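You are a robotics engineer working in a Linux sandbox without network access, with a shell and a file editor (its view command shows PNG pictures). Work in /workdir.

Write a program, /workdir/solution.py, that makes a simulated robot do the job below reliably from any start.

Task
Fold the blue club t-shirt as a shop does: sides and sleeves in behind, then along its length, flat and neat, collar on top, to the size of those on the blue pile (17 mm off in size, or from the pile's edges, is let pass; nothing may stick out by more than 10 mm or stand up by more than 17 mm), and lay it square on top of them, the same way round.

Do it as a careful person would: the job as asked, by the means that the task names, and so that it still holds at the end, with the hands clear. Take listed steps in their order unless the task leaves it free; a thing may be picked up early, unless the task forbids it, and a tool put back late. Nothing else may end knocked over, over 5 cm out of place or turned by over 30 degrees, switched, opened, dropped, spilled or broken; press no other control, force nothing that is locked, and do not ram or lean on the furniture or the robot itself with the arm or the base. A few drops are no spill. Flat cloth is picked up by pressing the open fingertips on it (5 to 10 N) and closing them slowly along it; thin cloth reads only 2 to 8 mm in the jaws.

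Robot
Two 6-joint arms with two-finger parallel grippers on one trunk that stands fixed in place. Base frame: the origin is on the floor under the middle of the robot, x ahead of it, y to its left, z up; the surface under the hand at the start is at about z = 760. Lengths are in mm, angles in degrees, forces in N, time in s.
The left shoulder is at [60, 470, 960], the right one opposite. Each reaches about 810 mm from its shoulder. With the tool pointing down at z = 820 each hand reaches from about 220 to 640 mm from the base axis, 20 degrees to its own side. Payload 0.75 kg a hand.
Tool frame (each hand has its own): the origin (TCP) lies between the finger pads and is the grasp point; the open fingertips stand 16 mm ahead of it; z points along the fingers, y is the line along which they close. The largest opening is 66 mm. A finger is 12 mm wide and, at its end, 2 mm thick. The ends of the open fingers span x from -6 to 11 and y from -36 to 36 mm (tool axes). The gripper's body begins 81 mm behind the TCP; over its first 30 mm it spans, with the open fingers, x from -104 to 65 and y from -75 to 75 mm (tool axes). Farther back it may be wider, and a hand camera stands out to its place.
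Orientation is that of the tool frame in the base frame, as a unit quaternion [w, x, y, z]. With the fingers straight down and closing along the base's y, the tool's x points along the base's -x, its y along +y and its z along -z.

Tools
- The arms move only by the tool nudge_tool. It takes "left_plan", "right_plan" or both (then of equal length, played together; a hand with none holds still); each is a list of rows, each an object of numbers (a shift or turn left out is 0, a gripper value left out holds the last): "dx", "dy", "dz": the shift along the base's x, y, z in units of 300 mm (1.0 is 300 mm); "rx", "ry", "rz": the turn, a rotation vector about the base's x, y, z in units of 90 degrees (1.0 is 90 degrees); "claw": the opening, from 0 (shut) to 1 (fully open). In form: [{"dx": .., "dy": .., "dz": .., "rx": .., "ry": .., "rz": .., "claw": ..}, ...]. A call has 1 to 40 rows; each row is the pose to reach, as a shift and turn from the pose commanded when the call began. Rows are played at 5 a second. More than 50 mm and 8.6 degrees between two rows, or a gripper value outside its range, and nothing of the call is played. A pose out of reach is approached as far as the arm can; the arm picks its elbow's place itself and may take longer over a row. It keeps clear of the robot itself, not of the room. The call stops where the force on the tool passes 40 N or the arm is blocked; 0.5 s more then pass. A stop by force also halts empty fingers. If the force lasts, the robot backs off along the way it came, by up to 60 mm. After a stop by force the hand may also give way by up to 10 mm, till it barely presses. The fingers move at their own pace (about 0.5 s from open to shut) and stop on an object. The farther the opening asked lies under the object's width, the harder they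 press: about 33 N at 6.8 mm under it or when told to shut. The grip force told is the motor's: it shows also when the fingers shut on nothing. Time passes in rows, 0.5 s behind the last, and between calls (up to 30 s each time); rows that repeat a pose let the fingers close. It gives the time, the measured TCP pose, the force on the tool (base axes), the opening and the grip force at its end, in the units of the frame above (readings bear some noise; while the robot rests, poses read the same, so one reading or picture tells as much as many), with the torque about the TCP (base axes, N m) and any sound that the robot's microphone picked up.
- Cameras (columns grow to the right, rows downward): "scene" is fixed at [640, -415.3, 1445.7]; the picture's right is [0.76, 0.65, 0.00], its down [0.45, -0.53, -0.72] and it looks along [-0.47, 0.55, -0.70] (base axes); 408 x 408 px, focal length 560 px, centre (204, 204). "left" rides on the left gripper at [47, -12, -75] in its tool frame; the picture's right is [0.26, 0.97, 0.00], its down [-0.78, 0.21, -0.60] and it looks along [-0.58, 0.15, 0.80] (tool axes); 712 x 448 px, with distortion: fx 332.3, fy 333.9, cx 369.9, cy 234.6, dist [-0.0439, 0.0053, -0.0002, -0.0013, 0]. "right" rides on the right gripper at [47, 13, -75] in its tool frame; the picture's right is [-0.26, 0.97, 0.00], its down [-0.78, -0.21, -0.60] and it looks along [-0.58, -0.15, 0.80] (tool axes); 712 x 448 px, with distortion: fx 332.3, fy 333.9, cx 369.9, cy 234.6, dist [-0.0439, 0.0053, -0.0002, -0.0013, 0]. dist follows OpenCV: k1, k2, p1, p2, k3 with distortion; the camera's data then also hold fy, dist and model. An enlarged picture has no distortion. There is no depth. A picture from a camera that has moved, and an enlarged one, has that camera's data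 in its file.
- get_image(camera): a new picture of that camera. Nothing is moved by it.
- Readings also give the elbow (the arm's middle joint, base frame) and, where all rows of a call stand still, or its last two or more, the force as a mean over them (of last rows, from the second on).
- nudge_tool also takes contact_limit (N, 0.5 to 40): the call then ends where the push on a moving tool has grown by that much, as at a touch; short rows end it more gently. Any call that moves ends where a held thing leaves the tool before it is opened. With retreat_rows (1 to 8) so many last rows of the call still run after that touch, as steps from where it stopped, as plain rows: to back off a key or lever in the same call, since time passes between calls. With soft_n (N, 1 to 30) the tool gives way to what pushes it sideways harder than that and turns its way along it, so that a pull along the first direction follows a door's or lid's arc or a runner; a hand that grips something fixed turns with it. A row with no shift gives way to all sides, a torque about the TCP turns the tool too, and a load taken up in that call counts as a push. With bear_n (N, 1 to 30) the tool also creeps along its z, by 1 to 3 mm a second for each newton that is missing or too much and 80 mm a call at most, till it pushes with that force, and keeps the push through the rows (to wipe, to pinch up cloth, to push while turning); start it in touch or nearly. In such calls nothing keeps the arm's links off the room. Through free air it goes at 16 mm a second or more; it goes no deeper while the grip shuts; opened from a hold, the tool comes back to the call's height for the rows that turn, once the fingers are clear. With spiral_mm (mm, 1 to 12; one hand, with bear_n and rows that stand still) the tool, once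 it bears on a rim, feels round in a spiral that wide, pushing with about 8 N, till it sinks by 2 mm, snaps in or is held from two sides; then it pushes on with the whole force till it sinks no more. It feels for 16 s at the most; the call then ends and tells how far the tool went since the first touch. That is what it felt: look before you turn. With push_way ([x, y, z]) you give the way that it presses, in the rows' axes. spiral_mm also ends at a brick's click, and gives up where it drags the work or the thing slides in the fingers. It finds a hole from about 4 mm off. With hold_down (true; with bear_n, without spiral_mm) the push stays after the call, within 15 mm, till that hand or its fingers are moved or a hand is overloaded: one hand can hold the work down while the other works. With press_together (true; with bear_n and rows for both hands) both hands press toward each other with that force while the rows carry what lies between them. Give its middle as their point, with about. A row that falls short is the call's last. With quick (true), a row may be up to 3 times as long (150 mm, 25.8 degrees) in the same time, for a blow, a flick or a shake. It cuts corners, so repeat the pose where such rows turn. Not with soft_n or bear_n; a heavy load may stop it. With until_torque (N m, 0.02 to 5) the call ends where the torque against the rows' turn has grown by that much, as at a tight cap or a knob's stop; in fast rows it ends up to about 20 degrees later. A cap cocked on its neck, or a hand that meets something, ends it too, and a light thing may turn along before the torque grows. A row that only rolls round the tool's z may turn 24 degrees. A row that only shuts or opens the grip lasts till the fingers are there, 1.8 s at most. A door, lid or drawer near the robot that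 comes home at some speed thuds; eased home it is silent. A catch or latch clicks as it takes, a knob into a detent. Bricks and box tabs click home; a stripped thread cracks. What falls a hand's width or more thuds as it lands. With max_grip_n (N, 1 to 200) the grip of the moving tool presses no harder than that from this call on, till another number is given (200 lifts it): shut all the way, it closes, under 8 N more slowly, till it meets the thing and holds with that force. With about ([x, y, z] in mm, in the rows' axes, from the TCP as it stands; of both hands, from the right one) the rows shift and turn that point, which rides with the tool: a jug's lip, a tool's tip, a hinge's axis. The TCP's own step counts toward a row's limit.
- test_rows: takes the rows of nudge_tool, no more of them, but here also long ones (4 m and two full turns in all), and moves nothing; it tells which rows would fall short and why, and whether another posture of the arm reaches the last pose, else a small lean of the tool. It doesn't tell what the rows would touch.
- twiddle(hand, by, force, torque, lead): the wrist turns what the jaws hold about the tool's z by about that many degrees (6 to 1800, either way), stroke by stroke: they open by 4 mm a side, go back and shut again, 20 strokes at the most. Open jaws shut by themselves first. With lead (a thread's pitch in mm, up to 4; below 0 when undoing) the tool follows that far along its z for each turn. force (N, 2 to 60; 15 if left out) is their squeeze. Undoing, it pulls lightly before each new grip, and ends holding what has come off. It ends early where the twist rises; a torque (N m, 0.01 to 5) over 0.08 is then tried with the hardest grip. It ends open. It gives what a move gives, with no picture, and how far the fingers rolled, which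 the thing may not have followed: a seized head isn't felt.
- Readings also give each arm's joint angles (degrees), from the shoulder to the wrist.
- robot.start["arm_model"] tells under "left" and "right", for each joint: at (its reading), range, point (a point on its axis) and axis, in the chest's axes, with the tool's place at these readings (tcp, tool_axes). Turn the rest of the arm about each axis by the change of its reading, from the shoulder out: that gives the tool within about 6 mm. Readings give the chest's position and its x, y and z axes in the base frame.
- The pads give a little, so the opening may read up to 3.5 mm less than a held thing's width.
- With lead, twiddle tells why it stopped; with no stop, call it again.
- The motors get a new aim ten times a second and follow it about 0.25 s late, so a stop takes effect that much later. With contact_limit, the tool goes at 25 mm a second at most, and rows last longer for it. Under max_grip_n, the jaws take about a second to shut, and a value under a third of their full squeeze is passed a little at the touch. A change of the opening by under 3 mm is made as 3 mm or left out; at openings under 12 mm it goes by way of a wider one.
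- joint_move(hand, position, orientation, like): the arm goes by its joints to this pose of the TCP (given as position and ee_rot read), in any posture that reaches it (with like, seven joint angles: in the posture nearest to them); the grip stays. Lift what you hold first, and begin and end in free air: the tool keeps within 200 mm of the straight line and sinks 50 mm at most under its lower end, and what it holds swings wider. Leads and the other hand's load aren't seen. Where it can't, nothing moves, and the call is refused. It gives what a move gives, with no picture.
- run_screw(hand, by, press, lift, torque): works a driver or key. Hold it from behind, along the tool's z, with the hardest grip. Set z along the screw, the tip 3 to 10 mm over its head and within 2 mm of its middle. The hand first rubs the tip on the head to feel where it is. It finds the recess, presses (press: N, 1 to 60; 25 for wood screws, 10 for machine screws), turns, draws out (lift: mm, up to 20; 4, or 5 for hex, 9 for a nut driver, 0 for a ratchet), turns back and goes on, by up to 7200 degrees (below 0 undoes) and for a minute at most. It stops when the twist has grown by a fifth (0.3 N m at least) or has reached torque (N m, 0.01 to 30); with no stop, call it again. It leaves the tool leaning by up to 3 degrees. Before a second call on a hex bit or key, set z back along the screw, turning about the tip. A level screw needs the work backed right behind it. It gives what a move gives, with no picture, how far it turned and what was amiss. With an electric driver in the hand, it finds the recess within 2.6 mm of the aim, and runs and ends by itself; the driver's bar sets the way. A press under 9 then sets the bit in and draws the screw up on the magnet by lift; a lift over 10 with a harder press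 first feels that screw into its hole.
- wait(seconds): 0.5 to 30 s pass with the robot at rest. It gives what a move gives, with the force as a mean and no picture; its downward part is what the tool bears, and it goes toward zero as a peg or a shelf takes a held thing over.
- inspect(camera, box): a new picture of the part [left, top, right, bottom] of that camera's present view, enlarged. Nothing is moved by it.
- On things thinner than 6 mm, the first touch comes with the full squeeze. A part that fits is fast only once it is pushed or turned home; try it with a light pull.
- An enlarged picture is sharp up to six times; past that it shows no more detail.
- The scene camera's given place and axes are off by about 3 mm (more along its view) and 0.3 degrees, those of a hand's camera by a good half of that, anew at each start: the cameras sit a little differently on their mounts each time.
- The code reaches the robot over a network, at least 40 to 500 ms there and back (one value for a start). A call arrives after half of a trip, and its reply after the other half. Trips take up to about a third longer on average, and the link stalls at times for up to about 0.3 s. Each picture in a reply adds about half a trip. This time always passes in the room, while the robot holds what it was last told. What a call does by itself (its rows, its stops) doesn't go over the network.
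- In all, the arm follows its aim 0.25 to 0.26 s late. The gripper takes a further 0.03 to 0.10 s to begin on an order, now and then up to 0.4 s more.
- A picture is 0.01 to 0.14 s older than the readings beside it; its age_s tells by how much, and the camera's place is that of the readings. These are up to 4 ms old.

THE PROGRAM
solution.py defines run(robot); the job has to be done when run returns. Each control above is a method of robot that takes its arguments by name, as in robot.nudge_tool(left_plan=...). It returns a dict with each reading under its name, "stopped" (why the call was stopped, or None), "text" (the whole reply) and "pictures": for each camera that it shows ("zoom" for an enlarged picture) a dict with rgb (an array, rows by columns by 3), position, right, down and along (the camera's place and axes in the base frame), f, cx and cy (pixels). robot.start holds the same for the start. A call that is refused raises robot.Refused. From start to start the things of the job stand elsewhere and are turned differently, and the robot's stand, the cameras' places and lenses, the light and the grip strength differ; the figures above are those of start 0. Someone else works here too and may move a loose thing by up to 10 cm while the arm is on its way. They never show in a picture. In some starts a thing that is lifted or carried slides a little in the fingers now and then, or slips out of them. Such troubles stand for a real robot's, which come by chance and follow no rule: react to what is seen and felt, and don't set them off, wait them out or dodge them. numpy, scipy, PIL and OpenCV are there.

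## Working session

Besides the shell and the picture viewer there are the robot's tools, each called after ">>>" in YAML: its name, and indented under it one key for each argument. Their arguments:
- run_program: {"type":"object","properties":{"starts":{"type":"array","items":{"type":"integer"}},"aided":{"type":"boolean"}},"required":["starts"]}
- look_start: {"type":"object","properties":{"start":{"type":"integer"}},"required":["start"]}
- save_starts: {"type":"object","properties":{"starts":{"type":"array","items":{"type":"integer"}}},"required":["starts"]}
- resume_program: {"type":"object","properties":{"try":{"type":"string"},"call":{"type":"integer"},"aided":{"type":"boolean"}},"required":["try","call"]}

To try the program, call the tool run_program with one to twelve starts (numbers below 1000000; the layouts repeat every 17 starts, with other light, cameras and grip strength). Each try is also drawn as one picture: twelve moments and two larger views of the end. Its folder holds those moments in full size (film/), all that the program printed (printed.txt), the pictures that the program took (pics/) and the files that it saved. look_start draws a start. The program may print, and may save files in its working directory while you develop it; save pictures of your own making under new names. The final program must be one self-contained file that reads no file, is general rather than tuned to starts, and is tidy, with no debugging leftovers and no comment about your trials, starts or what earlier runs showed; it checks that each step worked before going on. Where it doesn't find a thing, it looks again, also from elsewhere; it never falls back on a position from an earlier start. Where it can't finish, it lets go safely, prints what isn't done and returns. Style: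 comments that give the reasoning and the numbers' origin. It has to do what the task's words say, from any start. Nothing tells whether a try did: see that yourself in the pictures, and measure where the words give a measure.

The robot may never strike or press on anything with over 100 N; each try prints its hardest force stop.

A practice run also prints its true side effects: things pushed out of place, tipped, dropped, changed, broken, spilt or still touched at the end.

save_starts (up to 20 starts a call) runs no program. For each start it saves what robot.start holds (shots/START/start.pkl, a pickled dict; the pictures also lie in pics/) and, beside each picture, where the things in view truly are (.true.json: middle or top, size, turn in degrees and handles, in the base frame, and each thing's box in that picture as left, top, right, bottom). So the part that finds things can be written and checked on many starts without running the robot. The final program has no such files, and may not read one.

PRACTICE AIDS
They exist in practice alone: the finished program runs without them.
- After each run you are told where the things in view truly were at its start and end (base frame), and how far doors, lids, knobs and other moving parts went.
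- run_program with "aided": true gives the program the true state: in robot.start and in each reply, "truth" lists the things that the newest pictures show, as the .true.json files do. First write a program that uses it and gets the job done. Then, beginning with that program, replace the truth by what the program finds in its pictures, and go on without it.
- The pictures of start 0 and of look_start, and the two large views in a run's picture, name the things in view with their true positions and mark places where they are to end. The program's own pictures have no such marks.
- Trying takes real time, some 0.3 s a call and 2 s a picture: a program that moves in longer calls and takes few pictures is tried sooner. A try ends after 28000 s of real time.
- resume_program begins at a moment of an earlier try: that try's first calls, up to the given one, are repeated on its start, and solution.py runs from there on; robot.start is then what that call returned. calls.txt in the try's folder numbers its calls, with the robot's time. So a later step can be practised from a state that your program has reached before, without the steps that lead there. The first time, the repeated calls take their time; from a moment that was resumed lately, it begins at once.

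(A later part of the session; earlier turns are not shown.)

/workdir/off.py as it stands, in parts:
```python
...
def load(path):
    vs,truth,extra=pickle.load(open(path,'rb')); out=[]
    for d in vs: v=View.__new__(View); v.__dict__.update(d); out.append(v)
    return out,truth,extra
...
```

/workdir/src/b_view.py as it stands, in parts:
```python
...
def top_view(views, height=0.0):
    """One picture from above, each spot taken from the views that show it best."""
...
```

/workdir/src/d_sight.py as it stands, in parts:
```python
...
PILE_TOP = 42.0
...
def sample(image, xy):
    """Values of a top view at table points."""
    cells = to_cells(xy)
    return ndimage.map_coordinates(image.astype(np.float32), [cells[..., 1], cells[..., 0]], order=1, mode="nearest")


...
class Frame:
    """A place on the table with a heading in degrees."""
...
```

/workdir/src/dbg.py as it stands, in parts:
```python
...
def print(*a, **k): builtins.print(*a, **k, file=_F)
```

```bash
cd /workdir && cat src/g_pile.py src/dbg.py xlib.py exp.py
```

```text
# ---------------------------------------------------------------- the pile

SHARPEST = 0.24   # degrees a millimetre: two fingertips steer the pile round a radius of 240 mm


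def pushed(poses, face, length, turn):
    """Where piles (rows of x, y, angle) get by an arc; `face` is the push's way from the collar's, in degrees."""
    way = np.radians(poses[..., 2] + face + turn / 2)
    return poses + np.stack(np.broadcast_arrays(length * np.cos(way), length * np.sin(way), turn), -1)


def points_of(poses, points):
    """Points of the pile for each of many poses: an array of poses by points by x and y."""
    cos, sin = (f(np.radians(poses[:, 2:])) for f in (np.cos, np.sin))
    d, n = np.asarray(points, float).T
    return np.stack([poses[:, :1] + d * cos - n * sin, poses[:, 1:2] + d * sin + n * cos], -1)


def pose_of(frame):
    return np.r_[frame.origin, wrap(frame.angle)]


class Mover(Folder):

    def see_pile(self):
        """Find the pile afresh from straight above it."""
        views = []
        for turn in (40, -40):
            self.rig.go({"left": self.rig.arms["left"].gaze(at(self.pile.origin, PILE_TOP), turn, -15, 420)})
            views += self.look(["left"])
        dump_views('pile%d' % _LOG['calls'], views, pile=(self.pile.origin, self.pile.angle))
        frame = find_pile(views)
        if frame is None:
            raise Trouble("the pile is not in view")
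        self.set_pile(frame)
        print('DBG pile', pose_of(frame), pile_truth())

    def push(self, face, length, turn):
        """Push the pile along an arc with both open fingertips, low on one of its sides."""
        rig, start = self.rig, pose_of(self.pile)
        half = (PILE_WIDTH if face % 180 else PILE_LENGTH) / 2 + 8
        self.set_pile(None)

        def place(share, gap):
            pile = pushed(start, face, length * share, turn * share)
            return pile[:2] - heading(pile[2] + face) * (half + gap), pile[2] + face

        # Pushing toward its own shoulder the hand goes backward, as the wrist can't roll that far.
        backward = any(abs(wrap(way - bearing(spot - rig.arms["left"].shoulder[:2]))) > 125
                       for spot, way in (place(share, 0) for share in (0, 0.5, 1)))

        def behind(share, gap, height):
            spot, way = place(share, gap)
            return {"left": Pose(at(spot, height), tool_axes(way + 180 * backward, -10 if backward else 15), JAWS)}

        def low():
            """The height that leaves the lower fingertip 3 mm over the table, after a look at the cover."""
            located = rig.look("left").located
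            print('DBG low', located, rig.pose("left").tip, 33 * rig.pose("left").axes[2, 1])
            return 3.0 + 33 * abs(rig.pose("left").axes[2, 1])

        done = 0.0
        try:
            rig.go(behind(0, 35, 120), behind(0, 35, 55))
            low()
            rig.go(behind(0, 35, 24))
            height = low()
            rig.settle({"left": behind(0, 28, height + 1)["left"].tip}, 2, 1)
            for part in np.array_split(np.linspace(0, 1, 2 + int(length / 20)), 1 + int(length / 80)):
                rig.go(*(behind(share, 0, height) for share in part), step=12, fine=True)
                height, done = low(), part[-1]
        except Trouble as trouble:   # the next look at the pile tells how far it has got
            print('TROUBLE in push', trouble)
        end = pushed(start, face, length * done, turn * done)
        back = np.r_[-heading(end[2] + face), 0.0]
        rig.go(*({"left": rig.pose("left").shifted(back * away + UP * up)} for away, up in ((22, 8), (35, 120))))
        print('DBG pushed', face, length, turn, end)
        self.set_pile(Frame(end[:2], end[2]))

    def next_push(self, miss, right_bound, faces):
        """The first of the one or two pushes that leave the least `miss` (mm, for rows of poses). The pile is
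        kept on the table, left of `right_bound`, and no farther out than it stood, where other things lie."""
        box = mirrored([(-111, 92), (111, 92)])
        farthest = points_of(self.home[None], box)[..., 0].max() + 10

        def trespass(poses):
            x, y = points_of(poses, box).T
            return 5 * np.max([self.edge + 8 - x.min(0), x.max(0) - farthest, right_bound - y.min(0), 0 * x[0]], 0)

        legs = np.array([(face, length, length * SHARPEST * steer) for face in faces
                         for length in np.arange(0, 310, 10.0) for steer in np.linspace(-1, 1, 9 if length else 1)])
        effort = 0.02 * legs[:, 1] + 0.05 * np.abs(legs[:, 2]) + 4 * (legs[:, 1] > 0)
        first = pushed(pose_of(self.pile), *legs.T)
        costs = np.where(legs[:, 1] > 0, effort + trespass(first), np.inf)
        for i in np.flatnonzero(legs[:, 1] > 0):
            ends = pushed(first[i], *legs.T)
            costs[i] += np.min(effort + miss(ends) + trespass(ends))
        return legs[np.argmin(costs)]

    def bring_within_reach(self, left_end):
        shoulder = self.rig.arms["right"].shoulder[:2]

        def miss(poses, slack=0.0):
            far = 0.8 * (np.linalg.norm(points_of(poses, [(112, -80)])[:, 0] - shoulder, axis=1) - 740)
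            near = 255 - points_of(poses, mirrored([(-140, 78)]))[..., 0].min(1)
            askew = 2 * (np.abs(wrap(poses[:, 2] - 3)) - 5)
            return np.maximum(np.array([far, near, askew]) - slack, 0).sum(0)

        for _ in range(5):
            if miss(pose_of(self.pile)[None], 26.0)[0] <= 0:
                return
            self.push(*self.next_push(miss, left_end + 30, (0, 90, 180, 270)))
            self.see_pile()
        raise Trouble("the pile could not be brought within reach")

    def stack(self):
        """Hang the packet by the corners of its fold and lay it on the pile, toward the robot, with the collar trailing."""
        packets = []

        def choose():
            frame, length = self.packet()
            packets.append((frame, length))
            ns = self.sides(frame, (25, 35, 45)).mean(0) + (self.side_in, -self.side_in)
            ds = [np.median(self.end(frame, 0, -1, n * np.linspace(0.55, 1, 7))) + self.inset for n in ns]
            print('DBG spots', ns, np.array(ds))
            return self.stances({hand: (frame((d, n)), frame.angle + 90) for hand, d, n in zip(HANDS, ds, ns)},
                                wrap(self.pile.angle + 180 - frame.angle) + 35, 90)

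        self.take(choose, both(self.bite), self.least, 1.0)
        lying, length = packets[-1]
        hold = Hold(self, lying)
        # The pinch that lies farther in has less cloth below it: that hand stays lower, and nearer the collar.
        n, ahead, free = hold.n + (-2, 2), self.even * (hold.d - hold.d.mean()), length - 8
        print('DBG flip hold', hold.d, hold.n, 'length', length)
        # The frame of the landing: from the fingertips' last place, away from the collar.
        laid = Frame(self.pile((self.land, 0)), self.pile.angle + 180)
        middle = Frame((lying((0.6 * free, 0)) + laid((-free, 0))) / 2, lying.angle + wrap(laid.angle - lying.angle) / 2)
        high = self.top + free + 20 - ahead
        hold.move((lying, hold.d, n, 45), (lying, 0.2 * free + 0.7 * ahead, n, 0.6 * free - 0.7 * ahead), (lying, 0.45 * free, n, 0.9 * free - ahead),
                  (lying, 0.6 * free, n, high), (middle, 0, n, high), (laid, 5 - free, n, high - 4), step=22, stay=2)
        dbg_hang(self, 'hang')
        way = [(laid, (free + 10) * (on - 1) - ahead * on, n, self.top + (free - ahead) * up + 14)
               for on, up in ((0.15, 0.89), (0.38, 0.72), (0.62, 0.48), (0.85, 0.2), (1.0, 0.0))]
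        hold.move(*way[:3], step=18)
        dump_views('mid', self.look(HANDS), edge=self.edge, pile=(self.pile.origin, self.pile.angle)); shirt_report(self, 'mid')
        hold.lower(*way[3:])
        print('DBG landed', {h: (self.pile.local(self.rig.pose(h).tip), self.rig.pose(h).tip[2] - 760 - self.top, self.rig.pose(h).axes[:, 2], round(self.rig.pose(h).facing())) for h in HANDS})
        dbg_hang(self, 'landed', at(self.pile((-60, 0)), 60), 150); shirt_report(self, 'landed')
        self.rig.grip(both(16.0))
        self.rig.go(*({hand: self.rig.pose(hand).shifted(np.r_[laid.axes[0] * out, up], 30.0) for hand in HANDS}
                      for out, up in ((8, 16), (28, 15), (44, 8), (52, 25), (52, 90))), step=14, fine=True)

    def pat(self, spots):
        """Press the shirt down on the pile with the left hand's open fingertips."""
        def over(d, n, height):
            return {"left": Pose(at(self.pile((d, n)), self.top + height), tool_axes(self.pile.angle), JAWS)}

        for d, n in spots:
            self.rig.go(over(d + 20, n, 75), over(d + 10, n, 40), over(d, n, 10), step=20, stay=1)
            print('DBG pat', self.pile.local(self.rig.pose("left").tip), self.rig.pose("left").tip[2] - 760 - self.top)
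            self.rig.go(over(d, n, 75))

    def bring_home(self):
        def miss(poses):
            return np.linalg.norm(poses[:, :2] - self.home[:2], axis=1) + 1.5 * np.abs(wrap(poses[:, 2] - self.home[2]))

        for _ in range(4):
            if miss(pose_of(self.pile)[None])[0] <= 30:
                return
            self.push(*self.next_push(miss, -100.0, (0, 90, 270)))
            self.see_pile()

import pickle, time, os
np.set_printoptions(precision=1, suppress=True, linewidth=160)
_LOG = dict(n=0, t0=time.time(), truth=None, clock=0)
class Spy:
    def __init__(s, robot):
        s._r = robot; s.start = robot.start; s.Refused = robot.Refused; s.calls = 0
        _LOG['truth'] = robot.start.get('truth')
    def __getattr__(s, name):
        fn = getattr(s._r, name)
        def call(**kw):
            t = time.time(); r = fn(**kw); s.calls += 1; _LOG['calls'] = _LOG.get('calls', 0) + 1
            if r.get('truth'): _LOG['truth'] = r['truth'] + [t for t in _LOG['truth'] or [] if t['name'] not in [u['name'] for u in r['truth']]]
            if 'left_position' in r:
                _LOG['clock'] = r['clock']
                hs = [h for h in HANDS if h + '_plan' in kw] or HANDS
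                extra = [l for l in r['text'].split('\n') if not l.startswith(('left_', 'right_', 'chest', 'clock', 'left joints', 'right joints'))]
                opts = {k: v for k, v in kw.items() if not k.endswith('_plan')}
                print(f"   #{_LOG['calls']} t={r['clock']} real={time.time()-t:.0f} n={len(kw.get(hs[0]+'_plan', []))} {opts or ''}",
                      *[f"{h[0]}:{r[h+'_position']} w={r[h+'_grip_width']} F={r[h+'_ft_force']}" for h in hs], ' | '.join(extra)[:260], *([r[h+'_joint angles'] for h in hs] if 'out of reach' in r['text'] else []))
            return r
        return call
def shirt_truth():
    for t in _LOG['truth'] or []:
        if t['name'].startswith('blue'): return t
def save_state(name, obj):
    pickle.dump((obj, _LOG.get('calls', 0)), open(name + '.pkl', 'wb'))
def save_top(name, views, marks=(), height=0.0):
    im, _ = top_view(views, height)
    im = np.ascontiguousarray(im[..., ::-1])
    for k, p in enumerate(marks):
        c = tuple(np.int32(np.round(to_cells(p))))
        cv2.circle(im, c, 3, [(0,255,0),(0,255,255),(255,0,255),(255,255,0),(255,255,255)][k % 5], -1)
    im = np.ascontiguousarray(im[::-1, ::-1])
    for y in range(-700, 700, 100): cv2.putText(im, str(y), (int(999 - (y + 810) / CELL) - 12, 515), 0, 0.35, (255, 255, 255), 1)
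    for x in range(200, 900, 100): cv2.putText(im, str(x), (200, int(519 - (x - 150) / CELL) + 4), 0, 0.35, (255, 255, 255), 1)
    cv2.imwrite(name + '.png', im[40:, 195:930])

def dump_rig(rig, name='state', **extra):
    d = dict(sum=rig.map.sum, weight=rig.map.weight, model=_LOG['model'], calls=_LOG.get('calls', 0), extra=extra,
             arms={h: dict(a.__dict__, aim=a.aim.__dict__) for h, a in rig.arms.items()})
    pickle.dump(d, open(name + '.pkl', 'wb')); print('state', name, 'after call', d['calls'])
def new_rig(robot, path=None):
    robot = Spy(robot)
    if path is None:
        _LOG['model'] = {k: robot.start[k] for k in ('arm_model', 'chest position')}
        return Rig(robot)
    d = pickle.load(open(path, 'rb'))
    _LOG['model'] = d['model']; _LOG['calls'] = d['calls']
    st = dict(robot.start)
    if 'left_position' not in st: st = dict(robot.wait(seconds=0.5))
    st.update(d['model']); robot.start = st
    rig = Rig(robot)
    rig.map = TableMap.__new__(TableMap); rig.map.sum, rig.map.weight = d['sum'], d['weight']
    for h, a in d['arms'].items():
        if isinstance(a, dict): rig.arms[h].__dict__.update(a); rig.arms[h].aim = Pose(**a['aim'])
        else: rig.arms[h].sightings, rig.arms[h].moves, rig.arms[h].aim = a[0], a[1], Pose(*a[2])
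    rig.extra = d['extra']
    return rig
def dump_views(name, views, **extra):
    pickle.dump(([v.__dict__ for v in views], _LOG['truth'], extra), open(name + '.views', 'wb'))
def start_no():
    import re
    m = re.search(r'start(\d+)', os.getcwd()); return int(m.group(1)) if m else -1
import builtins
_F = open('log.txt', 'a', buffering=1) if os.path.basename(os.getcwd()) != 'workdir' else None
def print(*a, **k): builtins.print(*a, **k, file=_F)
def pile_truth():
    T=sorted([t for t in _LOG['truth'] or [] if t['name'].startswith('folded')],key=lambda t:-t['centre'][2])
    return [(np.array(t['centre'][:2]),t['yaw']+90,t['tilt'],t['centre'][2]) for t in T]
def snapshot(b,name,marks=(),lines=(),state=True):
    """top picture + views + resumable state"""
    s=b.sight; t=shirt_truth()
    tm=(t['own_corners']+[t['neck']]) if t else []
    if t: print(name,'truth',np.array(tm).tolist(),'top',t['top_z'],'open',t['lies_open'])
    im,_=top_view(s.views,6); im=np.ascontiguousarray(im[...,::-1])
    for c in cv2.findContours(s.cloth.astype(np.uint8),cv2.RETR_EXTERNAL,cv2.CHAIN_APPROX_SIMPLE)[0]: cv2.polylines(im,[c],True,(0,255,255),1)
    for l in lines: cv2.polylines(im,[np.int32(np.round(to_cells(np.array(l))))],True,(255,0,255),1)
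    for k,p in enumerate(tm): cv2.circle(im,tuple(np.int32(np.round(to_cells(np.array(p))))),3,[(0,255,0),(0,255,255),(255,0,255),(255,255,0),(255,255,255)][k%5],-1)
    for p in marks: cv2.drawMarker(im,tuple(np.int32(np.round(to_cells(np.array(p))))),(0,0,255),cv2.MARKER_CROSS,9,2)
    r0=int((b.edge-70-150)/CELL); im=np.ascontiguousarray(im[r0:r0+400,110:760][::-1,::-1])
    cv2.putText(im,f"{start_no()} {name} e={b.edge:.0f} t={_LOG['clock']:.0f}",(4,392),0,0.6,(0,255,255),1)
    cv2.imwrite(name+'.png',im)
    dump_views(name,s.views,edge=b.edge,pile=(b.pile.origin,b.pile.angle))
    if state:
        rig=b.rig
        d=dict(sum=rig.map.sum,weight=rig.map.weight,model=_LOG['model'],calls=_LOG.get('calls',0),edge=b.edge,pile=(b.pile.origin,b.pile.angle),views=[v.__dict__ for v in s.views],truth=_LOG['truth'],
               arms={h:dict(a.__dict__,aim=a.aim.__dict__,pile=None) for h,a in rig.arms.items()})
        pickle.dump(d,open(name+'.pkl','wb')); print('state',name,'after call',d['calls'])
def new_bench(robot,path=None,cls=None):
    robot=Spy(robot); cls=cls or Bench
    if path is None:
        _LOG['model']={k:robot.start[k] for k in ('arm_model','chest position')}
        return cls(robot)
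    d=pickle.load(open(path,'rb')); _LOG['model']=d['model']; _LOG['calls']=d['calls']; _LOG['truth']=d['truth']
    st=dict(robot.start)
    if 'left_position' not in st: st=dict(robot.wait(seconds=0.5))
    st.update(d['model']); robot.start=st
    b=cls.__new__(cls); b.rig=rig=Rig(robot); b.edge=d['edge']
    rig.map=TableMap.__new__(TableMap); rig.map.sum,rig.map.weight=d['sum'],d['weight']
    for h,a in d['arms'].items(): rig.arms[h].__dict__.update(a); rig.arms[h].aim=Pose(**a['aim'])
    b.set_pile(Frame(*d['pile'])); V=[]
    for x in d['views']: v=View.__new__(View); v.__dict__.update(x); V.append(v)
    b.sight=Sight(V,b.pile)
    return b
def zoom(b,name,p,half=230):
    v=View(b.rig.robot.start['pictures']['scene'],'scene') if 'scene' in b.rig.robot.start.get('pictures',{}) else View(b.rig.robot.get_image(camera='scene')['pictures']['scene'],'scene')
    c=v.project(np.array(p,float)); r=half*560/norm(np.array(p)-v.place)
    c=np.clip(c,r,408-r) if r<204 else np.array([204,204]); r=min(r,204)
    im=b.rig.robot.inspect(camera='scene',box=[int(c[0]-r),int(c[1]-r),int(c[0]+r),int(c[1]+r)])['pictures']['zoom']['rgb']
    im=np.ascontiguousarray(np.asarray(im)[...,::-1]); cv2.putText(im,f"{start_no()} {name}",(4,im.shape[0]-8),0,0.8,(0,255,255),2); cv2.imwrite('z_'+name+'.png',im)
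def dbg_hang(b,name,p=None,half=170):
    if p is None: p=np.mean([b.rig.pose(h).tip for h in HANDS],0); p[2]=(p[2]+TABLE_Z+20)/2
    zoom(b,name,p,half)
    t=shirt_truth()
    if t: print(name,'own',np.array(t['own_corners']+[t['neck']]).astype(int).tolist(),'top',t['top_z'],'w',[b.rig.arms[h].opening for h in HANDS])
def pile_shot(b,name,side=True):
    b.rig.go({'right':outlook(OVER_PILE)['right']})
    V=[]; arm=b.rig.arms['left']; c=at(b.pile.origin,PILE_TOP+25)
    for turn,lean,dist in ((30,-15,380),(30,0,380)):
        b.rig.go({'left':arm.gaze(c,turn,lean,dist)}); V+=b.look(['left'])
    if side:
        b.rig.go({'left':Pose(at(b.pile((0,250)),75),tool_axes(b.pile.angle-95,42),JAWS)}); V+=b.look(['left'])
        b.rig.go({'left':b.rig.pose('left').shifted(UP*100)})
    dump_views(name,V,edge=b.edge,pile=(b.pile.origin,b.pile.angle))
    t=shirt_truth(); p,a,_,_=pile_truth()[0]; F=Frame(p,a)
    print(name,'pile',pile_truth(),'seen',pose_of(b.pile)); print(name,'corners',F.local(np.array(t['corners'])).round().tolist(),'neck',F.local(np.array(t['neck'])),'top',t['top_z'])
    im,_=top_view(V[:1],62); im=np.ascontiguousarray(im[...,::-1])
    M=np.float32([to_cells(F((150,150))),to_cells(F((150,-150))),to_cells(F((-150,150)))])
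    im=cv2.warpAffine(im,cv2.getAffineTransform(M,np.float32([(0,0),(450,0),(0,450)])),(450,450),flags=cv2.INTER_CUBIC)
    cv2.rectangle(im,(int(1.5*(150-94.5)),int(1.5*(150-114.5))),(int(1.5*(150+94.5)),int(1.5*(150+114.5))),(0,255,255),1)
    cv2.putText(im,f"{start_no()} {name} top={t['top_z']-802:.0f}",(4,442),0,0.6,(0,255,255),2); cv2.imwrite(name+'.png',im)
    if side: cv2.imwrite(name+'_side.png',V[2].rgb[::-1,::-1,::-1])
def shirt_report(b,name):
    t=shirt_truth(); F=b.pile
    print(name,'corners',F.local(np.array(t['corners'])).round().tolist(),'own',F.local(np.array(t['own_corners'])).round().tolist(),'neck',F.local(np.array(t['neck'])),'top',t['top_z']-760-b.top)
def table_shot(b,name,F):
    b.rig.go({'right':outlook(OVER_PILE)['right']})
    arm=b.rig.arms['left']; b.rig.go({'left':arm.gaze(at(F.origin,25),20,-15,430)}); V=b.look(['left'])
    b.rig.go({'left':Pose(at(F((-20,290)),70),tool_axes(F.angle-90,42),JAWS)}); V+=b.look(['left'])
    b.rig.go({'left':b.rig.pose('left').shifted(UP*100)})
    t=shirt_truth(); print(name,'corners',F.local(np.array(t['corners'])).round().tolist(),'own',F.local(np.array(t['own_corners'])).round().tolist(),'neck',F.local(np.array(t['neck'])),'top',t['top_z'])
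    im,_=top_view(V[:1],20); im=np.ascontiguousarray(im[...,::-1])
    M=np.float32([to_cells(F((150,150))),to_cells(F((150,-150))),to_cells(F((-150,150)))])
    im=cv2.warpAffine(im,cv2.getAffineTransform(M,np.float32([(0,0),(450,0),(0,450)])),(450,450),flags=cv2.INTER_CUBIC)
    cv2.rectangle(im,(int(1.5*(150-94.5)),int(1.5*(150-114.5))),(int(1.5*(150+94.5)),int(1.5*(150+114.5))),(0,255,255),1)
    cv2.imwrite(name+'.png',im); cv2.imwrite(name+'_side.png',cv2.resize(V[1].rgb[::-1,::-1,::-1][150:340,200:520],None,fx=2,fy=2,interpolation=cv2.INTER_CUBIC))
def round_shot(b,name):
    """views all round the pile, for the final check"""
    rig=b.rig; L,R=rig.arms['left'],rig.arms['right']; c=at(b.pile.origin,b.top+20); V=[]
    park=outlook(OVER_PILE)
    rig.go({'right':park['right']})
    for turn,lean,dist in ((40,-15,420),(-40,-15,420)):
        rig.go({'left':L.gaze(c,turn,lean,dist)}); V+=b.look(['left'])
    for lean,h in ((15,230),(42,75)):
        rig.go({'left':Pose(at(b.pile((0,270)),h),tool_axes(b.pile.angle-90+15,lean),JAWS),'right':Pose(at(b.pile((0,-270)),h),tool_axes(b.pile.angle+90-15,lean),JAWS)}); V+=b.look(HANDS)
    rig.go({h:rig.pose(h).shifted(UP*120) for h in HANDS}); rig.go({'right':park['right']})
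    dump_views(name,V,edge=b.edge,pile=(b.pile.origin,b.pile.angle))
    t=shirt_truth(); F=Frame(*pile_truth()[0][:2]) if b.top else b.pile
    print(name,'pile',pile_truth(),'seen',pose_of(b.pile)); print(name,'corners',F.local(np.array(t['corners'])).round().tolist(),'own',F.local(np.array(t['own_corners'])).round().tolist(),'neck',F.local(np.array(t['neck'])),'top',t['top_z']-760-b.top)
    im,_=top_view(V[:2],b.top+20); im=np.ascontiguousarray(im[...,::-1])
    M=np.float32([to_cells(F((150,150))),to_cells(F((150,-150))),to_cells(F((-150,150)))])
    im=cv2.warpAffine(im,cv2.getAffineTransform(M,np.float32([(0,0),(450,0),(0,450)])),(450,450),flags=cv2.INTER_CUBIC)
    cv2.rectangle(im,(int(1.5*(150-94.5)),int(1.5*(150-114.5))),(int(1.5*(150+94.5)),int(1.5*(150+114.5))),(0,255,255),1)
    cv2.putText(im,f"{start_no()} {name} top={t['top_z']-760-b.top:.0f}",(4,442),0,0.6,(0,255,255),2)
    S=[]
    for v in V[4:]:
        r=v.axes[:,0].copy(); a=unit(c-v.place); r=unit(np.cross(a,UP)); dn=np.cross(a,r); X,Y=np.meshgrid(np.linspace(-150,150,450),np.linspace(-75,75,225))
        S.append(cv2.remap(v.rgb,np.float32(v.project(c+X[...,None]*r+Y[...,None]*dn)),None,cv2.INTER_CUBIC)[...,::-1])
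    cv2.imwrite(name+'.png',np.hstack([im,np.vstack(S)]))
RESUME={1:'/workdir/runs/042_start1/ready.pkl'}
def setup(b):
    b.hem_bite=34; b.bite=46; b.inset=17; b.side_in=18; b.sweep=None; b.squeeze=None; b.gap=20; b.land=-80; b.top=42; b.even=1; b.least=1.0; b.totals=(166,177)
    b.patience=400; b.gather=60; b.cuff=8
def hang_test(self):
    packets = []
    def choose():
        frame, length = self.packet()
        packets.append((frame, length))
        ns = self.sides(frame, (25, 35, 45)).mean(0) + (self.side_in, -self.side_in)
        ds = [np.median(self.end(frame, 0, -1, n * np.linspace(0.55, 1, 7))) + self.inset for n in ns]
        return self.stances({hand: (frame((d, n)), frame.angle + 90) for hand, d, n in zip(HANDS, ds, ns)},
                            wrap(self.pile.angle + 180 - frame.angle) + 35, 90)
    self.take(choose, both(self.bite), self.least, 1.0)
    lying, length = packets[-1]
    hold = Hold(self, lying)
    n, ahead, free = hold.n + (-2, 2), self.even * (hold.d - hold.d.mean()), length - 8
    laid = Frame((450,-70), 180)
    high = free + 50 - ahead
    hold.move((lying, hold.d, n, 45), (lying, 0.2 * free + 0.7 * ahead, n, 0.6 * free - 0.7 * ahead), (lying, 0.45 * free, n, 0.9 * free - ahead),
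              (lying, 0.6 * free, n, high), (laid, 0, n, high), step=22, stay=2)
    def report(name):
        self.rig.robot.get_image(camera='left'); t=shirt_truth()
        P=[self.rig.pose(h) for h in HANDS]; c=(P[0].tip+P[1].tip)/2
        own=np.array(t['own_corners']+[t['neck']])-c
        print('CFG',name,'gap hem %d sleeves %d'%(own[0,1]-own[1,1],own[3,1]-own[2,1]),own.round().astype(int).tolist(),'corners y',np.round(np.array(t['corners'])[:,1]-c[1]),'z axes',[p.axes[:,2] for p in P],'span',round(norm(P[0].tip-P[1].tip)),[self.rig.arms[h].opening for h in HANDS])
        dbg_hang(self,'c_'+name)
    report('base')
    def cfg(name,tilt=0,slack=0,roll=0,yaw=0):
        P=hold.poses(laid,0,n+(slack/2,-slack/2),high)
        for h,s in zip(HANDS,(1,-1)):
            ax=rot(UP*np.radians(yaw*s))@P[h].axes
            P[h].axes=tipped(tipped(ax,90*s,roll),0,tilt)
        self.rig.go(P,linked=True,step=22,stay=2); report(name)
    cfg('t30',tilt=30); cfg('t60',tilt=60); cfg('t0'); cfg('t-35',tilt=-35)
    cfg('taut',slack=-8); cfg('slack20',slack=20); cfg('slack20yaw+',slack=20,yaw=25); cfg('slack20yaw-',slack=20,yaw=-25)
    cfg('rollin',roll=-35); cfg('rollin_slack',roll=-35,slack=20); cfg('end')
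def run(robot):
    k=start_no()
    b=new_bench(robot,RESUME[k],Mover); setup(b)
    hang_test(b)
```

```bash
cd /workdir && ls runs | tail -20 && ls runs/042_start1 | head -80 && cat old/exp042.py && cat t28.py && cat crop.py
```

```text
035_start5
036_start5
037_start5
038_start5
039_start5
040_start5
041_start5
042_start0
042_start1
042_start10
042_start11
042_start13
042_start14
042_start15
042_start2
042_start3
042_start4
042_start6
042_start8
043_start1
b0_first.png
b0_first.views
b0_line.png
b0_line.views
b0_open.pkl
b0_open.png
b0_open.views
b1_turn.pkl
b1_turn.png
b1_turn.views
calls.txt
film
film.png
hemmid.views
log.txt
mid.views
packet.pkl
packet.png
packet.views
pics
pile111.views
pile127.views
pile176.views
pile188.views
pile199.views
pile211.views
pile99.views
printed.txt
ready.pkl
ready.png
ready.views
solution.py
stacked.png
stacked.views
strip.pkl
strip.png
strip.views
z_hang.png
z_landed.png
z_over.png
RESUME={}
STARTS=[0,1,2,3,4,6,8,10,11,13,14,15]
def setup(b):
    b.hem_bite=34; b.bite=46; b.inset=17; b.side_in=18; b.sweep=None; b.squeeze=None; b.gap=20; b.land=-80; b.top=42; b.even=1; b.least=1.0; b.totals=(166,177)
    b.patience=400; b.gather=60; b.cuff=8
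def run(robot):
    k=start_no(); resumed=robot.start.get('clock',0)>5 or 'clock' not in robot.start
    b=new_bench(robot,RESUME[k] if resumed else None,Mover); setup(b)
    try:
        while True:
            b.spread()
            try:
                b.fold_far(); snapshot(b,'strip')
                b.fold_hem(); snapshot(b,'packet')
                b.packet(); break
            except Trouble as e:
                print('TROUBLE',e); b.put_down(); b.survey(); snapshot(b,'undone')
        b.see_pile(); b.home=pose_of(b.pile); b.bring_within_reach(b.sight.points[:,1].max()); b.survey(8.0); snapshot(b,'ready')
        b.stack(); round_shot(b,'stacked')
        if _LOG['clock']<540:
            b.bring_home(); t=shirt_truth(); F=Frame(*pile_truth()[0][:2])
            print('home pile',pile_truth(),'home',b.home); print('home corners',F.local(np.array(t['corners'])).round().tolist(),'neck',F.local(np.array(t['neck'])),'top',t['top_z']-802)
    except Trouble as e:
        print('TROUBLE',e); b.put_down(); b.survey(); snapshot(b,'trouble')
from off import *
for k in (0,1,4,6,8,10,11,13,14):
    V,T,X=load(f'runs/042_start{k}/stacked.views')
    P=sorted([t for t in T if t['name'].startswith('folded')],key=lambda t:-t['centre'][2])[0]; F=Frame(P['centre'][:2],P['yaw']+90)
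    t=[t for t in T if t['name'].startswith('blue')][0]; t0=time.time()
    S=Stacked(V,F); C=F.local(np.array(t['corners'])); neck=F.local(np.array(t['neck']))
    print(k,'min',S.points.min(0),C.min(0),'max',S.points.max(0),C.max(0),'h',S.height,t['top_z']-802,'cork',S.cork,'neck-cork',neck-S.cork,'white',S.white,round(time.time()-t0,1))
# crop.py NAME RUN x0 x1 y0 y1 scale starts... : fine top views, brightened
exec(open('off.py').read())
def fine(V,x0,x1,y0,y1,k=2.0,h=10):
    X,Y=np.meshgrid(np.arange(x1,x0,-1/k),np.arange(y1,y0,-1/k),indexing='ij'); P=np.dstack([X,Y,X*0+TABLE_Z+h]).astype(np.float32)
    tot=0; W=0
    for v in V:
        uv=np.ascontiguousarray(v.project(P),np.float32); c=cv2.remap(v.rgb,uv,None,cv2.INTER_CUBIC); s=cv2.remap(v.clear*255,uv,None,cv2.INTER_LINEAR)>250
        w=s/np.linalg.norm(P-v.place,axis=2)**40*1e100; tot=tot+c*w[...,None]; W=W+w
    im=tot/(W[...,None]+1e-300); b=im[...,2]>1.5*im[...,0]
    g=190/np.percentile(im[...,2][b],90) if b.sum()>100 else 1
    return np.ascontiguousarray(np.clip(im*g,0,255).astype(np.uint8)[...,::-1])
if __name__=='__main__':
    name,run=sys.argv[1:3]; dx0,dx1,y0,y1,k,cols=map(float,sys.argv[3:9]); ims=[]
    for s in sys.argv[9:]:
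        fs=sorted(glob.glob(f'runs/{run}_start{s}/{name}.views'))
        if not fs: continue
        V,T,e=load(fs[-1]); x1=e['edge']+dx1; im=fine(V,e['edge']+dx0,x1,y0,y1,k)
        if T:
          for j,p in enumerate(corners(T)): cv2.circle(im,(int((y1-p[1])*k),int((x1-p[0])*k)),4,[(0,255,0),(0,255,255),(255,0,255),(255,255,0),(255,255,255)][j],-1)
        cv2.putText(im,f'{s} {os.path.basename(fs[-1])[:-6]}',(4,18),0,0.6,(0,255,255),2); ims.append(im)
    mont(ims,'v/m.png',int(cols),ims[0].shape[0])
```

```bash
cd /workdir && cat fake.py && cat t27.py && cat t23.py && cat st.sh && cat mont.py
```

```text
# offline: a perfect robot, to check paths
exec(open('off.py').read())
exec(open('src/dbg.py').read().split('import builtins')[0]); exec(open('xlib.py').read())
class Fake:
    Refused=Exception
        d=pickle.load(open(path,'rb')); s.st={'clock':0,'text':'','stopped':None}
        for h in HANDS:
            a=d['arms'][h]; s.put(h,a['tcp'],a['axes'],66)
        s.start=dict(s.st); s.rows=0
    def put(s,h,p,ax,w):
        x,y,z,q=Rotation.from_matrix(ax).as_quat(); s.st.update({h+'_position':np.round(p,1).tolist(),h+'_ee_rot':[q,x,y,z],h+'_grip_width':w,h+'_joint angles':[0]*7,h+'_ft_force':0})
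    def nudge_tool(s,**k):
        worst={}; T={}
        for h in HANDS:
            if h+'_plan' in k:
                a=B.rig.arms[h]; T[h]=[]
                for r in k[h+'_plan']:
                    p=a.aim.tip+300*np.array([r['dx'],r['dy'],r['dz']]); ax=rot(np.array([r['rx'],r['ry'],r['rz']])*np.pi/2)@a.aim.axes
                    T[h].append((p+ax@TIP,ax)); worst[h]=min(worst.get(h,99),round(float(a.spare(p+ax@TIP,ax[None])[0]),1))
                w=r.get('claw'); s.put(h,p,ax,s.st[h+'_grip_width'] if w is None else max(w*66,3))
        g=min(gaps(l[0],l[1][None],r[0],r[1][None])[0,0] for l,r in zip(T['left'],T['right'])) if len(T)==2 else 999
        n=len(next(iter(T.values()))); s.st['clock']+=0.2*n+0.7
        s.st['text']='spare %s gap %d '%(worst,g)+' '.join('%s f%d l%d'%(h[0],Pose(*T[h][-1]).facing(),np.degrees(np.arccos(min(1,-T[h][-1][1][2,2])))) for h in T)
        return dict(s.st)
def fake(path):
    global B,PLAY,dbg_hang,snapshot,dump_views
    PLAY=PLAY*0; dump_views=dbg_hang=snapshot=lambda *a,**k:None
    B=b=new_bench(Fake(path),path,Mover)
    for a in b.rig.arms.values(): a.sightings=[]; a.offset=a.rest=np.zeros(6); a.strain=np.zeros(3); a.aim=Pose(a.tcp,a.axes)
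    b.rig.look=lambda h:b.sight.views[0]; b.squeeze=3; Sight.agrees=lambda *a:True
    b.survey=lambda *a:b.rig.go(outlook(OVER_SHIRT,0.9*max(0.0,b.edge-240)))
    b.hem_bite=34; b.inset=20; b.bite=46; b.gap=20; b.gather=60; b.cuff=8; b.sweep=25; b.look=lambda h:[]
    return b
exec(open('fake.py').read()); exec(open('exp.py').read())
b=fake(RESUME[1]); setup(b); b.rig.robot._r.get_image=lambda **k:{}
hang_test(b)
exec(open('fake.py').read())
b=fake('runs/039_start5/packet.pkl'); b.set_pile(None)
for ang in (-80,-90,-100):
    print('angle',ang)
    for x in (380,400,420,440,460):
        row=[]
        for y in (40,20,10,0,-20):
            F=Frame((x,y),ang)
            p=b.stances({h:(F((17,n)),ang+90) for h,n in zip(HANDS,(-75,75))},-55,90)
            row.append('none' if p is None else ' '.join('%4d/%2d'%(wrap(p[h].facing()-ang-90),np.degrees(np.arccos(min(1,-p[h].axes[2,2])))) for h in HANDS))
        print(x,' | '.join(row))
#!/bin/bash
cd /workdir; date; for d in $(ls -d runs/$1_start* | sort -V); do echo "${d#runs/}: $(grep -h '^variant\|^[a-z0-9_]* truth\|TROUBLE\|^[a-z]* corners' $d/log.txt | sed 's/ truth.*//; s/ corners.*//' | cut -c1-90 | tr '\n' ' ')"; done
import sys,cv2,numpy as np,os
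def mont(files,out,cols=2,h=448):
    ims=[]
    for f in files:
        i=cv2.imread(f) if isinstance(f,str) else f
        i=cv2.resize(i,(int(i.shape[1]*h/i.shape[0]),h),interpolation=cv2.INTER_AREA if i.shape[0]>h else cv2.INTER_LINEAR)
        if isinstance(f,str): cv2.putText(i,os.path.basename(f)[:-4],(4,16),0,0.5,(0,255,255),1)
        ims.append(i)
    w=max(i.shape[1] for i in ims)
    ims=[np.pad(i,((0,0),(0,w-i.shape[1]),(0,0))) for i in ims]
    while len(ims)%cols: ims.append(ims[0]*0)
    cv2.imwrite(out,np.vstack([np.hstack(ims[k:k+cols]) for k in range(0,len(ims),cols)]))
if __name__=='__main__':
    mont(sys.argv[3:],'v/m.png',int(sys.argv[1]),int(sys.argv[2]))
```

```bash
cd /workdir && python3 mont.py 3 300 $(for k in 0 1 4 6 8 10 11 13 14; do echo runs/042_start$k/stacked.png; done) && cat off.py && grep -v '^   #' runs/042_start1/log.txt | cut -c1-260 | tail -60
```

```text
# offline helpers
import pickle,sys,glob,time,os
exec(''.join(open(f).read() for f in sorted(glob.glob('src/[a-z]_*.py'))))
from mont import mont
np.set_printoptions(precision=1,suppress=True,linewidth=170)
def load(path):
    vs,truth,extra=pickle.load(open(path,'rb')); out=[]
    for d in vs: v=View.__new__(View); v.__dict__.update(d); out.append(v)
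    return out,truth,extra
def firsts():
    d={}
    for f in sorted(glob.glob('runs/02[01]_start*/first.views')): d[int(f.split('start')[1].split('/')[0])]=f
    return dict(sorted(d.items()))
def show(im,box=(200,800,-600,650),marks=(),lines=(),label=''):
    im=np.ascontiguousarray(im[...,::-1]) if im.ndim==3 else cv2.cvtColor(np.uint8(im*255 if im.dtype!=np.uint8 else im),cv2.COLOR_GRAY2BGR)
    cols=[(0,255,0),(0,255,255),(255,0,255),(255,255,0),(255,255,255)]
    for k,l in enumerate(lines): cv2.polylines(im,[np.int32(np.round(to_cells(np.array(l))))],True,cols[(k+1)%5],1)
    for k,p in enumerate(marks): cv2.circle(im,tuple(np.int32(np.round(to_cells(p)))),3,cols[k%5],-1)
    (c0,r0),(c1,r1)=np.int32(to_cells(np.array([[box[0],box[2]],[box[1],box[3]]])))
    im=np.ascontiguousarray(im[r0:r1,c0:c1][::-1,::-1]); cv2.putText(im,label,(4,14),0,0.5,(0,255,255),1); return im
class Plot:
    """points are (d, n): d up, n to the right"""
    def __init__(s,d=(-30,450),n=(-270,270),k=2):
        s.d,s.n,s.k=d,n,k; s.im=np.full((int((d[1]-d[0])*k),int((n[1]-n[0])*k),3),255,np.uint8); s.c=0
        for v in range(-600,601,20):
            cv2.line(s.im,s.p((v,n[0])),s.p((v,n[1])),(225,225,225) if v%100 else (160,160,160)); cv2.line(s.im,s.p((d[0],v)),s.p((d[1],v)),(225,225,225) if v%100 else (160,160,160))
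            if v%100==0: cv2.putText(s.im,str(v),s.p((v,n[0])),0,0.4,(0,0,0)); cv2.putText(s.im,str(v),s.p((d[0]+2,v)),0,0.4,(0,0,0))
    def p(s,q): return (int((q[1]-s.n[0])*s.k),int((s.d[1]-q[0])*s.k))
    def line(s,P,col=None,w=1):
        if col is None: s.c+=1; col=[(255,0,0),(0,160,0),(0,0,255),(200,0,200),(0,160,200),(200,160,0),(90,90,90)][s.c%7]
        cv2.polylines(s.im,[np.int32([s.p(q) for q in P])],True,col,w,cv2.LINE_AA)
    def dots(s,P,col=(120,120,120)):
        for q in P: cv2.circle(s.im,s.p(q),1,col,-1)
def rim(mask): return from_cells(max(cv2.findContours(mask.astype(np.uint8),cv2.RETR_EXTERNAL,cv2.CHAIN_APPROX_NONE)[0],key=len)[:,0])
def corners(T):
    t=[t for t in T if t['name'].startswith('blue')][0]; return np.array(t['own_corners']+[t['neck']])[:,:2]
state packet after call 95
DBG packet [ 395.6 -114.3] -84 width [189.5 188.  181.5 179.  178.5 177.5] fold [-108. -108. -108. -103. -103.] collar [ 99.5 106.5 113.5 108.  106.5 105.  104.5 104.5 110.5 116.5 114.5 114.5 114.5]
DBG pile score 0.8
DBG pile [443.  362.   29.5] [(array([445., 362.]), 29.0, 0, 791.0), (array([451., 366.]), 26.0, 0, 770.0)]
DBG low True [568.4 437.4 817.4] -0.0874439592267105
DBG low True [574.8 437.6 786.5] -0.580268546083072
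DBG low True [510.1 380.  761.7] 0.11942057263229763
DBG pushed 180.0 50.0 -12.0 [397.1 342.1  17.5]
DBG pile score 0.8
DBG pile [391.1 333.5  20.1] [(array([392., 333.]), 20.0, 0, 791.0), (array([400., 343.]), 17.0, 0, 770.0)]
DBG low True [333.7 457.8 821.2] -0.869176181894685
DBG low True [342.6 459.9 791. ] -0.3395214252200009
DBG low False [388.6 384.3 762.5] 0.045573392956688864
DBG low False [411.3 332.  762.6] 0.29211948781704433
DBG low False [427.4 273.4 763.2] 0.20040010846937115
DBG pushed 270.0 160.0 -19.2 [420.3 176.2   0.9]
DBG pile score 0.79
DBG pile [425.2 166.5  -1.5] [(array([427., 165.]), -2.0, 0, 791.0), (array([436., 175.]), -2.0, 0, 770.0)]
ready truth [[394.0, -181.0, 775.0], [451.0, -221.0, 765.0], [378.0, -113.0, 776.0], [426.0, -138.0, 765.0], [420.0, -210.0, 762.0]] top 806.0 open 0.26
state ready after call 130
DBG packet [ 395.8 -113.1] -84 width [187.5 191.  183.5 179.  176.  177.5] fold [-109.  -107.  -107.  -105.  -104.5] collar [101.  107.5 114.5 108.  107.  106.  105.5 105.  114.5 117.5 116.  115.5 115. ]
DBG spots [-77.   78.2] [14.  20.5]
DBG pinch {'left': (array([ 0.1, -4. ,  6.7]), 6.1, 6, 28), 'right': (array([ 4.9, -1.9,  5.9]), 7.5, 6, 8)}
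DBG flip hold [18.  22.9] [-77.4  82.8] length 223.6153846153846
hang own [[544, 243, 853], [545, 86, 834], [536, 171, 925], [559, 158, 873], [572, 143, 835]] top 1050.0 w [5.3, 7.0]
mid corners [[-12.0, 102.0], [-11.0, -89.0], [112.0, -92.0], [105.0, 97.0]] own [[63.0, 91.0], [91.0, -91.0], [21.0, 2.0], [66.0, 4.0]] neck [124.1 -11.2] top 133.0
DBG lowered {'left': (array([-2.5, -2.4, -0.3]), 5.3, -92, 0), 'right': (array([-2.6, -1. , -0.7]), 7.0, -75, 16)}
DBG landed {'left': (array([-84.9,  76.9]), np.float64(13.698138847799328), array([-0., -0., -1.]), -91), 'right': (array([-80.1, -85.9]), np.float64(13.275153640056374), array([-0. ,  0.2, -1. ]), -76)}
landed own [[484, 258, 805], [510, 72, 809], [440, 167, 812], [486, 172, 817], [527, 157, 803]] top 840.0 w [5.3, 7.0]
landed corners [[-94.0, 97.0], [-78.0, -102.0], [98.0, -94.0], [69.0, 109.0]] own [[56.0, 93.0], [87.0, -92.0], [15.0, 1.0], [61.0, 7.0]] neck [102.   -6.8] top 38.0
stacked pile [(array([427., 165.]), -2.0, 0, 791.0), (array([436., 175.]), -2.0, 0, 770.0)] seen [425.2 166.5  -1.5]
stacked corners [[-117.0, 83.0], [-105.0, -90.0], [97.0, -93.0], [69.0, 111.0]] own [[55.0, 95.0], [86.0, -90.0], [14.0, 2.0], [60.0, 8.0]] neck [101.3  -5.5] top 39.0
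DBG low True [417.6  36.6 807.1] 0.856675472267275
DBG low True [419.3  36.7 777.5] 0.5280582817131614
DBG low True [431.3 122.1 763.7] -0.24471269194204806
DBG low True [433.7 195.7 767.3] 0.013387288803675412
DBG low True [429.1 251.5 770.5] 0.0804022041320198
DBG pushed 90.0 180.0 21.599999999999998 [396.1 344.1  20.1]
DBG pile score 0.59
DBG pile [409.1 358.3 -63.1] [(array([398., 348.]), 22.0, 0, 791.0), (array([410., 349.]), 21.0, 0, 770.0)]
DBG low True [331.1 491.4 818.7] -0.5503743026694213
DBG low True [337.2 493.  789.6] -0.5028121051030559
DBG low False [355.1 443.8 763.8] 0.06490468195748567
DBG pushed 0.0 20.0 4.8 [418.9 340.9 -58.3]
DBG pile score 0.57
DBG pile [381.  363.9  29.2] [(array([398., 347.]), 23.0, 0, 791.0), (array([410., 349.]), 22.0, 0, 770.0)]
DBG low True [305.7 478.4 820.4] -0.566617009822441
DBG low True [316.5 481.4 788.2] 0.1904736529360172
TROUBLE in push a move was stopped: stopped in row 7 (left hand): the force on the tool passed its limit at 40 N (the readings are from after the stop); the commanded pose is now the measured one
DBG pushed 270.0 30.0 0.0 [381.  363.9  29.2]
DBG pile score 0.59
DBG pile [385.  361.1  29.6] [(array([398., 347.]), 23.0, 0, 791.0), (array([410., 349.]), 22.0, 0, 770.0)]
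DBG low True [312.6 476.  815.1] -0.07033461462604994
DBG low True [320.4 477.5 784.1] 0.19705281767738525
DBG low False [344.1 423.2 762.9] 0.013746887855724638
DBG pushed 270.0 30.0 3.5999999999999996 [400.6 335.5  33.2]
DBG pile score 0.59
DBG pile [390.6 345.9  30.4] [(array([406., 335.]), 25.0, 0, 791.0), (array([416., 341.]), 23.0, 0, 770.0)]
home pile [(array([406., 335.]), 25.0, 0, 791.0), (array([416., 341.]), 23.0, 0, 770.0)] home [443.  362.   29.5]
home corners [[-116.0, 85.0], [-105.0, -87.0], [97.0, -90.0], [86.0, 95.0]] neck [103.   -3.9] top 40.0
```

View /workdir/v/m.png

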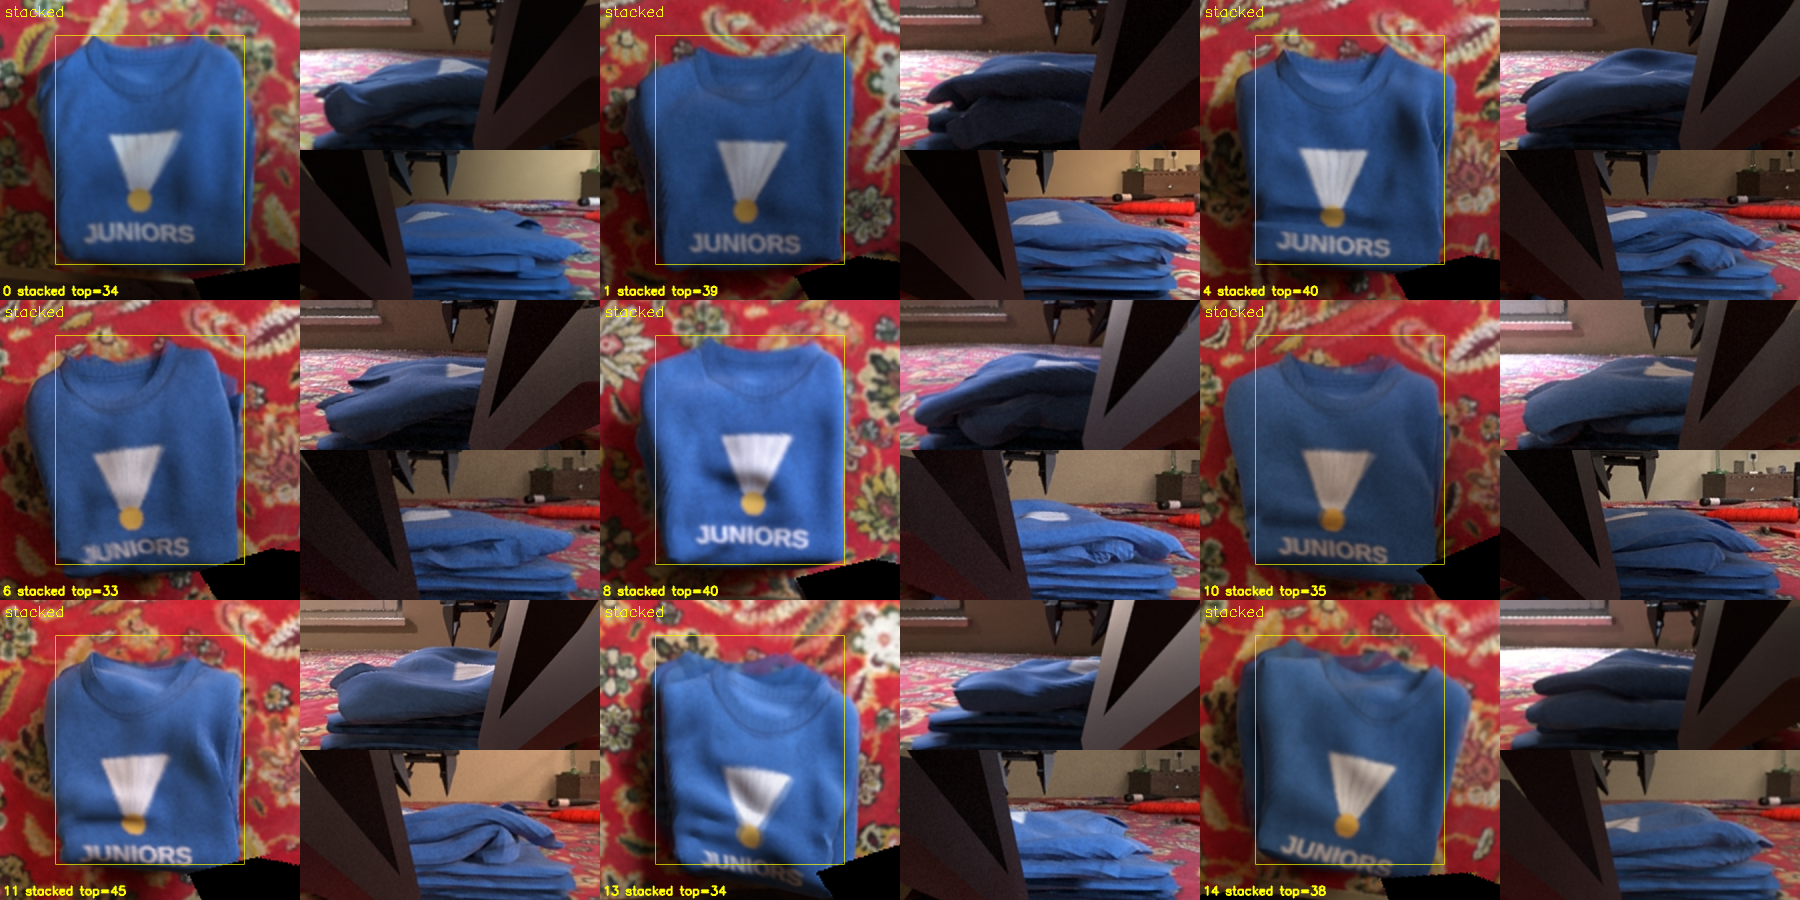

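```bash
cd /workdir && cat > t29.py <<'E'
from off import *
for k in (0,1,4,6,8,10,11,13,14):
    V,T,X=load(f'runs/042_start{k}/stacked.views')
    P=sorted([t for t in T if t['name'].startswith('folded')],key=lambda t:-t['centre'][2])[0]; F=Frame(P['centre'][:2],P['yaw']+90)
    colours,_=top_view(V[:2],PILE_TOP+30)
    g=np.dstack(np.mgrid[-110:20:2,-60:61:2]).reshape(-1,2)
    c=np.array([sample(colours[...,i],F(g)) for i in range(3)]).T+8
    y=(c[:,0]+c[:,1])/2/c[:,2]; o=np.argsort(-y)
    w=np.argsort(-c.min(1))
    print(k,'cork',c[o[:40]].mean(0),g[o[:40]].mean(0),y[o[[10,40,80,120,200]]].round(2),'white',c[w[:100]].mean(0),'blue',np.median(c,0))
E
python3 t29.py
```

```text
0 cork [150.5 126.5  69.6] [-50.   11.8] [2.  1.8 1.3 0.9 0.9] white [177.6 187.7 200.4] blue [ 47.3  78.8 122.8]
1 cork [128.9 100.8  53.4] [-60.6   4.5] [2.2 2.  1.4 1.  0.9] white [150.3 154.8 166. ] blue [ 41.3  66.8 105.7]
4 cork [131.  101.8  53.4] [-66.7  18.2] [2.2 2.  1.4 1.  1. ] white [196.8 198.4 206.8] blue [ 48.   76.8 120.7]
6 cork [191.3 147.4  74.6] [-68.   19.4] [2.3 2.1 1.6 1.  1. ] white [202.3 193.8 200.9] blue [ 54.1  81.7 125.3]
8 cork [211.2 172.7  97.7] [-53.   -3.6] [2.  1.9 1.4 1.  0.9] white [239.3 239.7 256.2] blue [ 69.  110.  181.9]
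10 cork [143.2  96.8  41.9] [-71.2  19. ] [2.9 2.7 1.8 1.2 1.2] white [170.3 151.6 140.8] blue [48.7 67.  90.6]
11 cork [158.8 113.8  56. ] [-72.8  16.8] [2.6 2.2 1.3 1.1 1. ] white [234.9 224.1 233.1] blue [ 62.7  92.4 144. ]
13 cork [154.6 120.9  63.2] [-87.9   0.5] [2.2 2.1 1.4 1.  1. ] white [241.7 242.8 250.6] blue [ 71.3 112.4 176.2]
14 cork [175.8 128.5  58.8] [-75.8   4.3] [2.7 2.4 1.7 1.2 1.1] white [199.3 186.8 178.4] blue [ 57.7  84.1 116.5]
```

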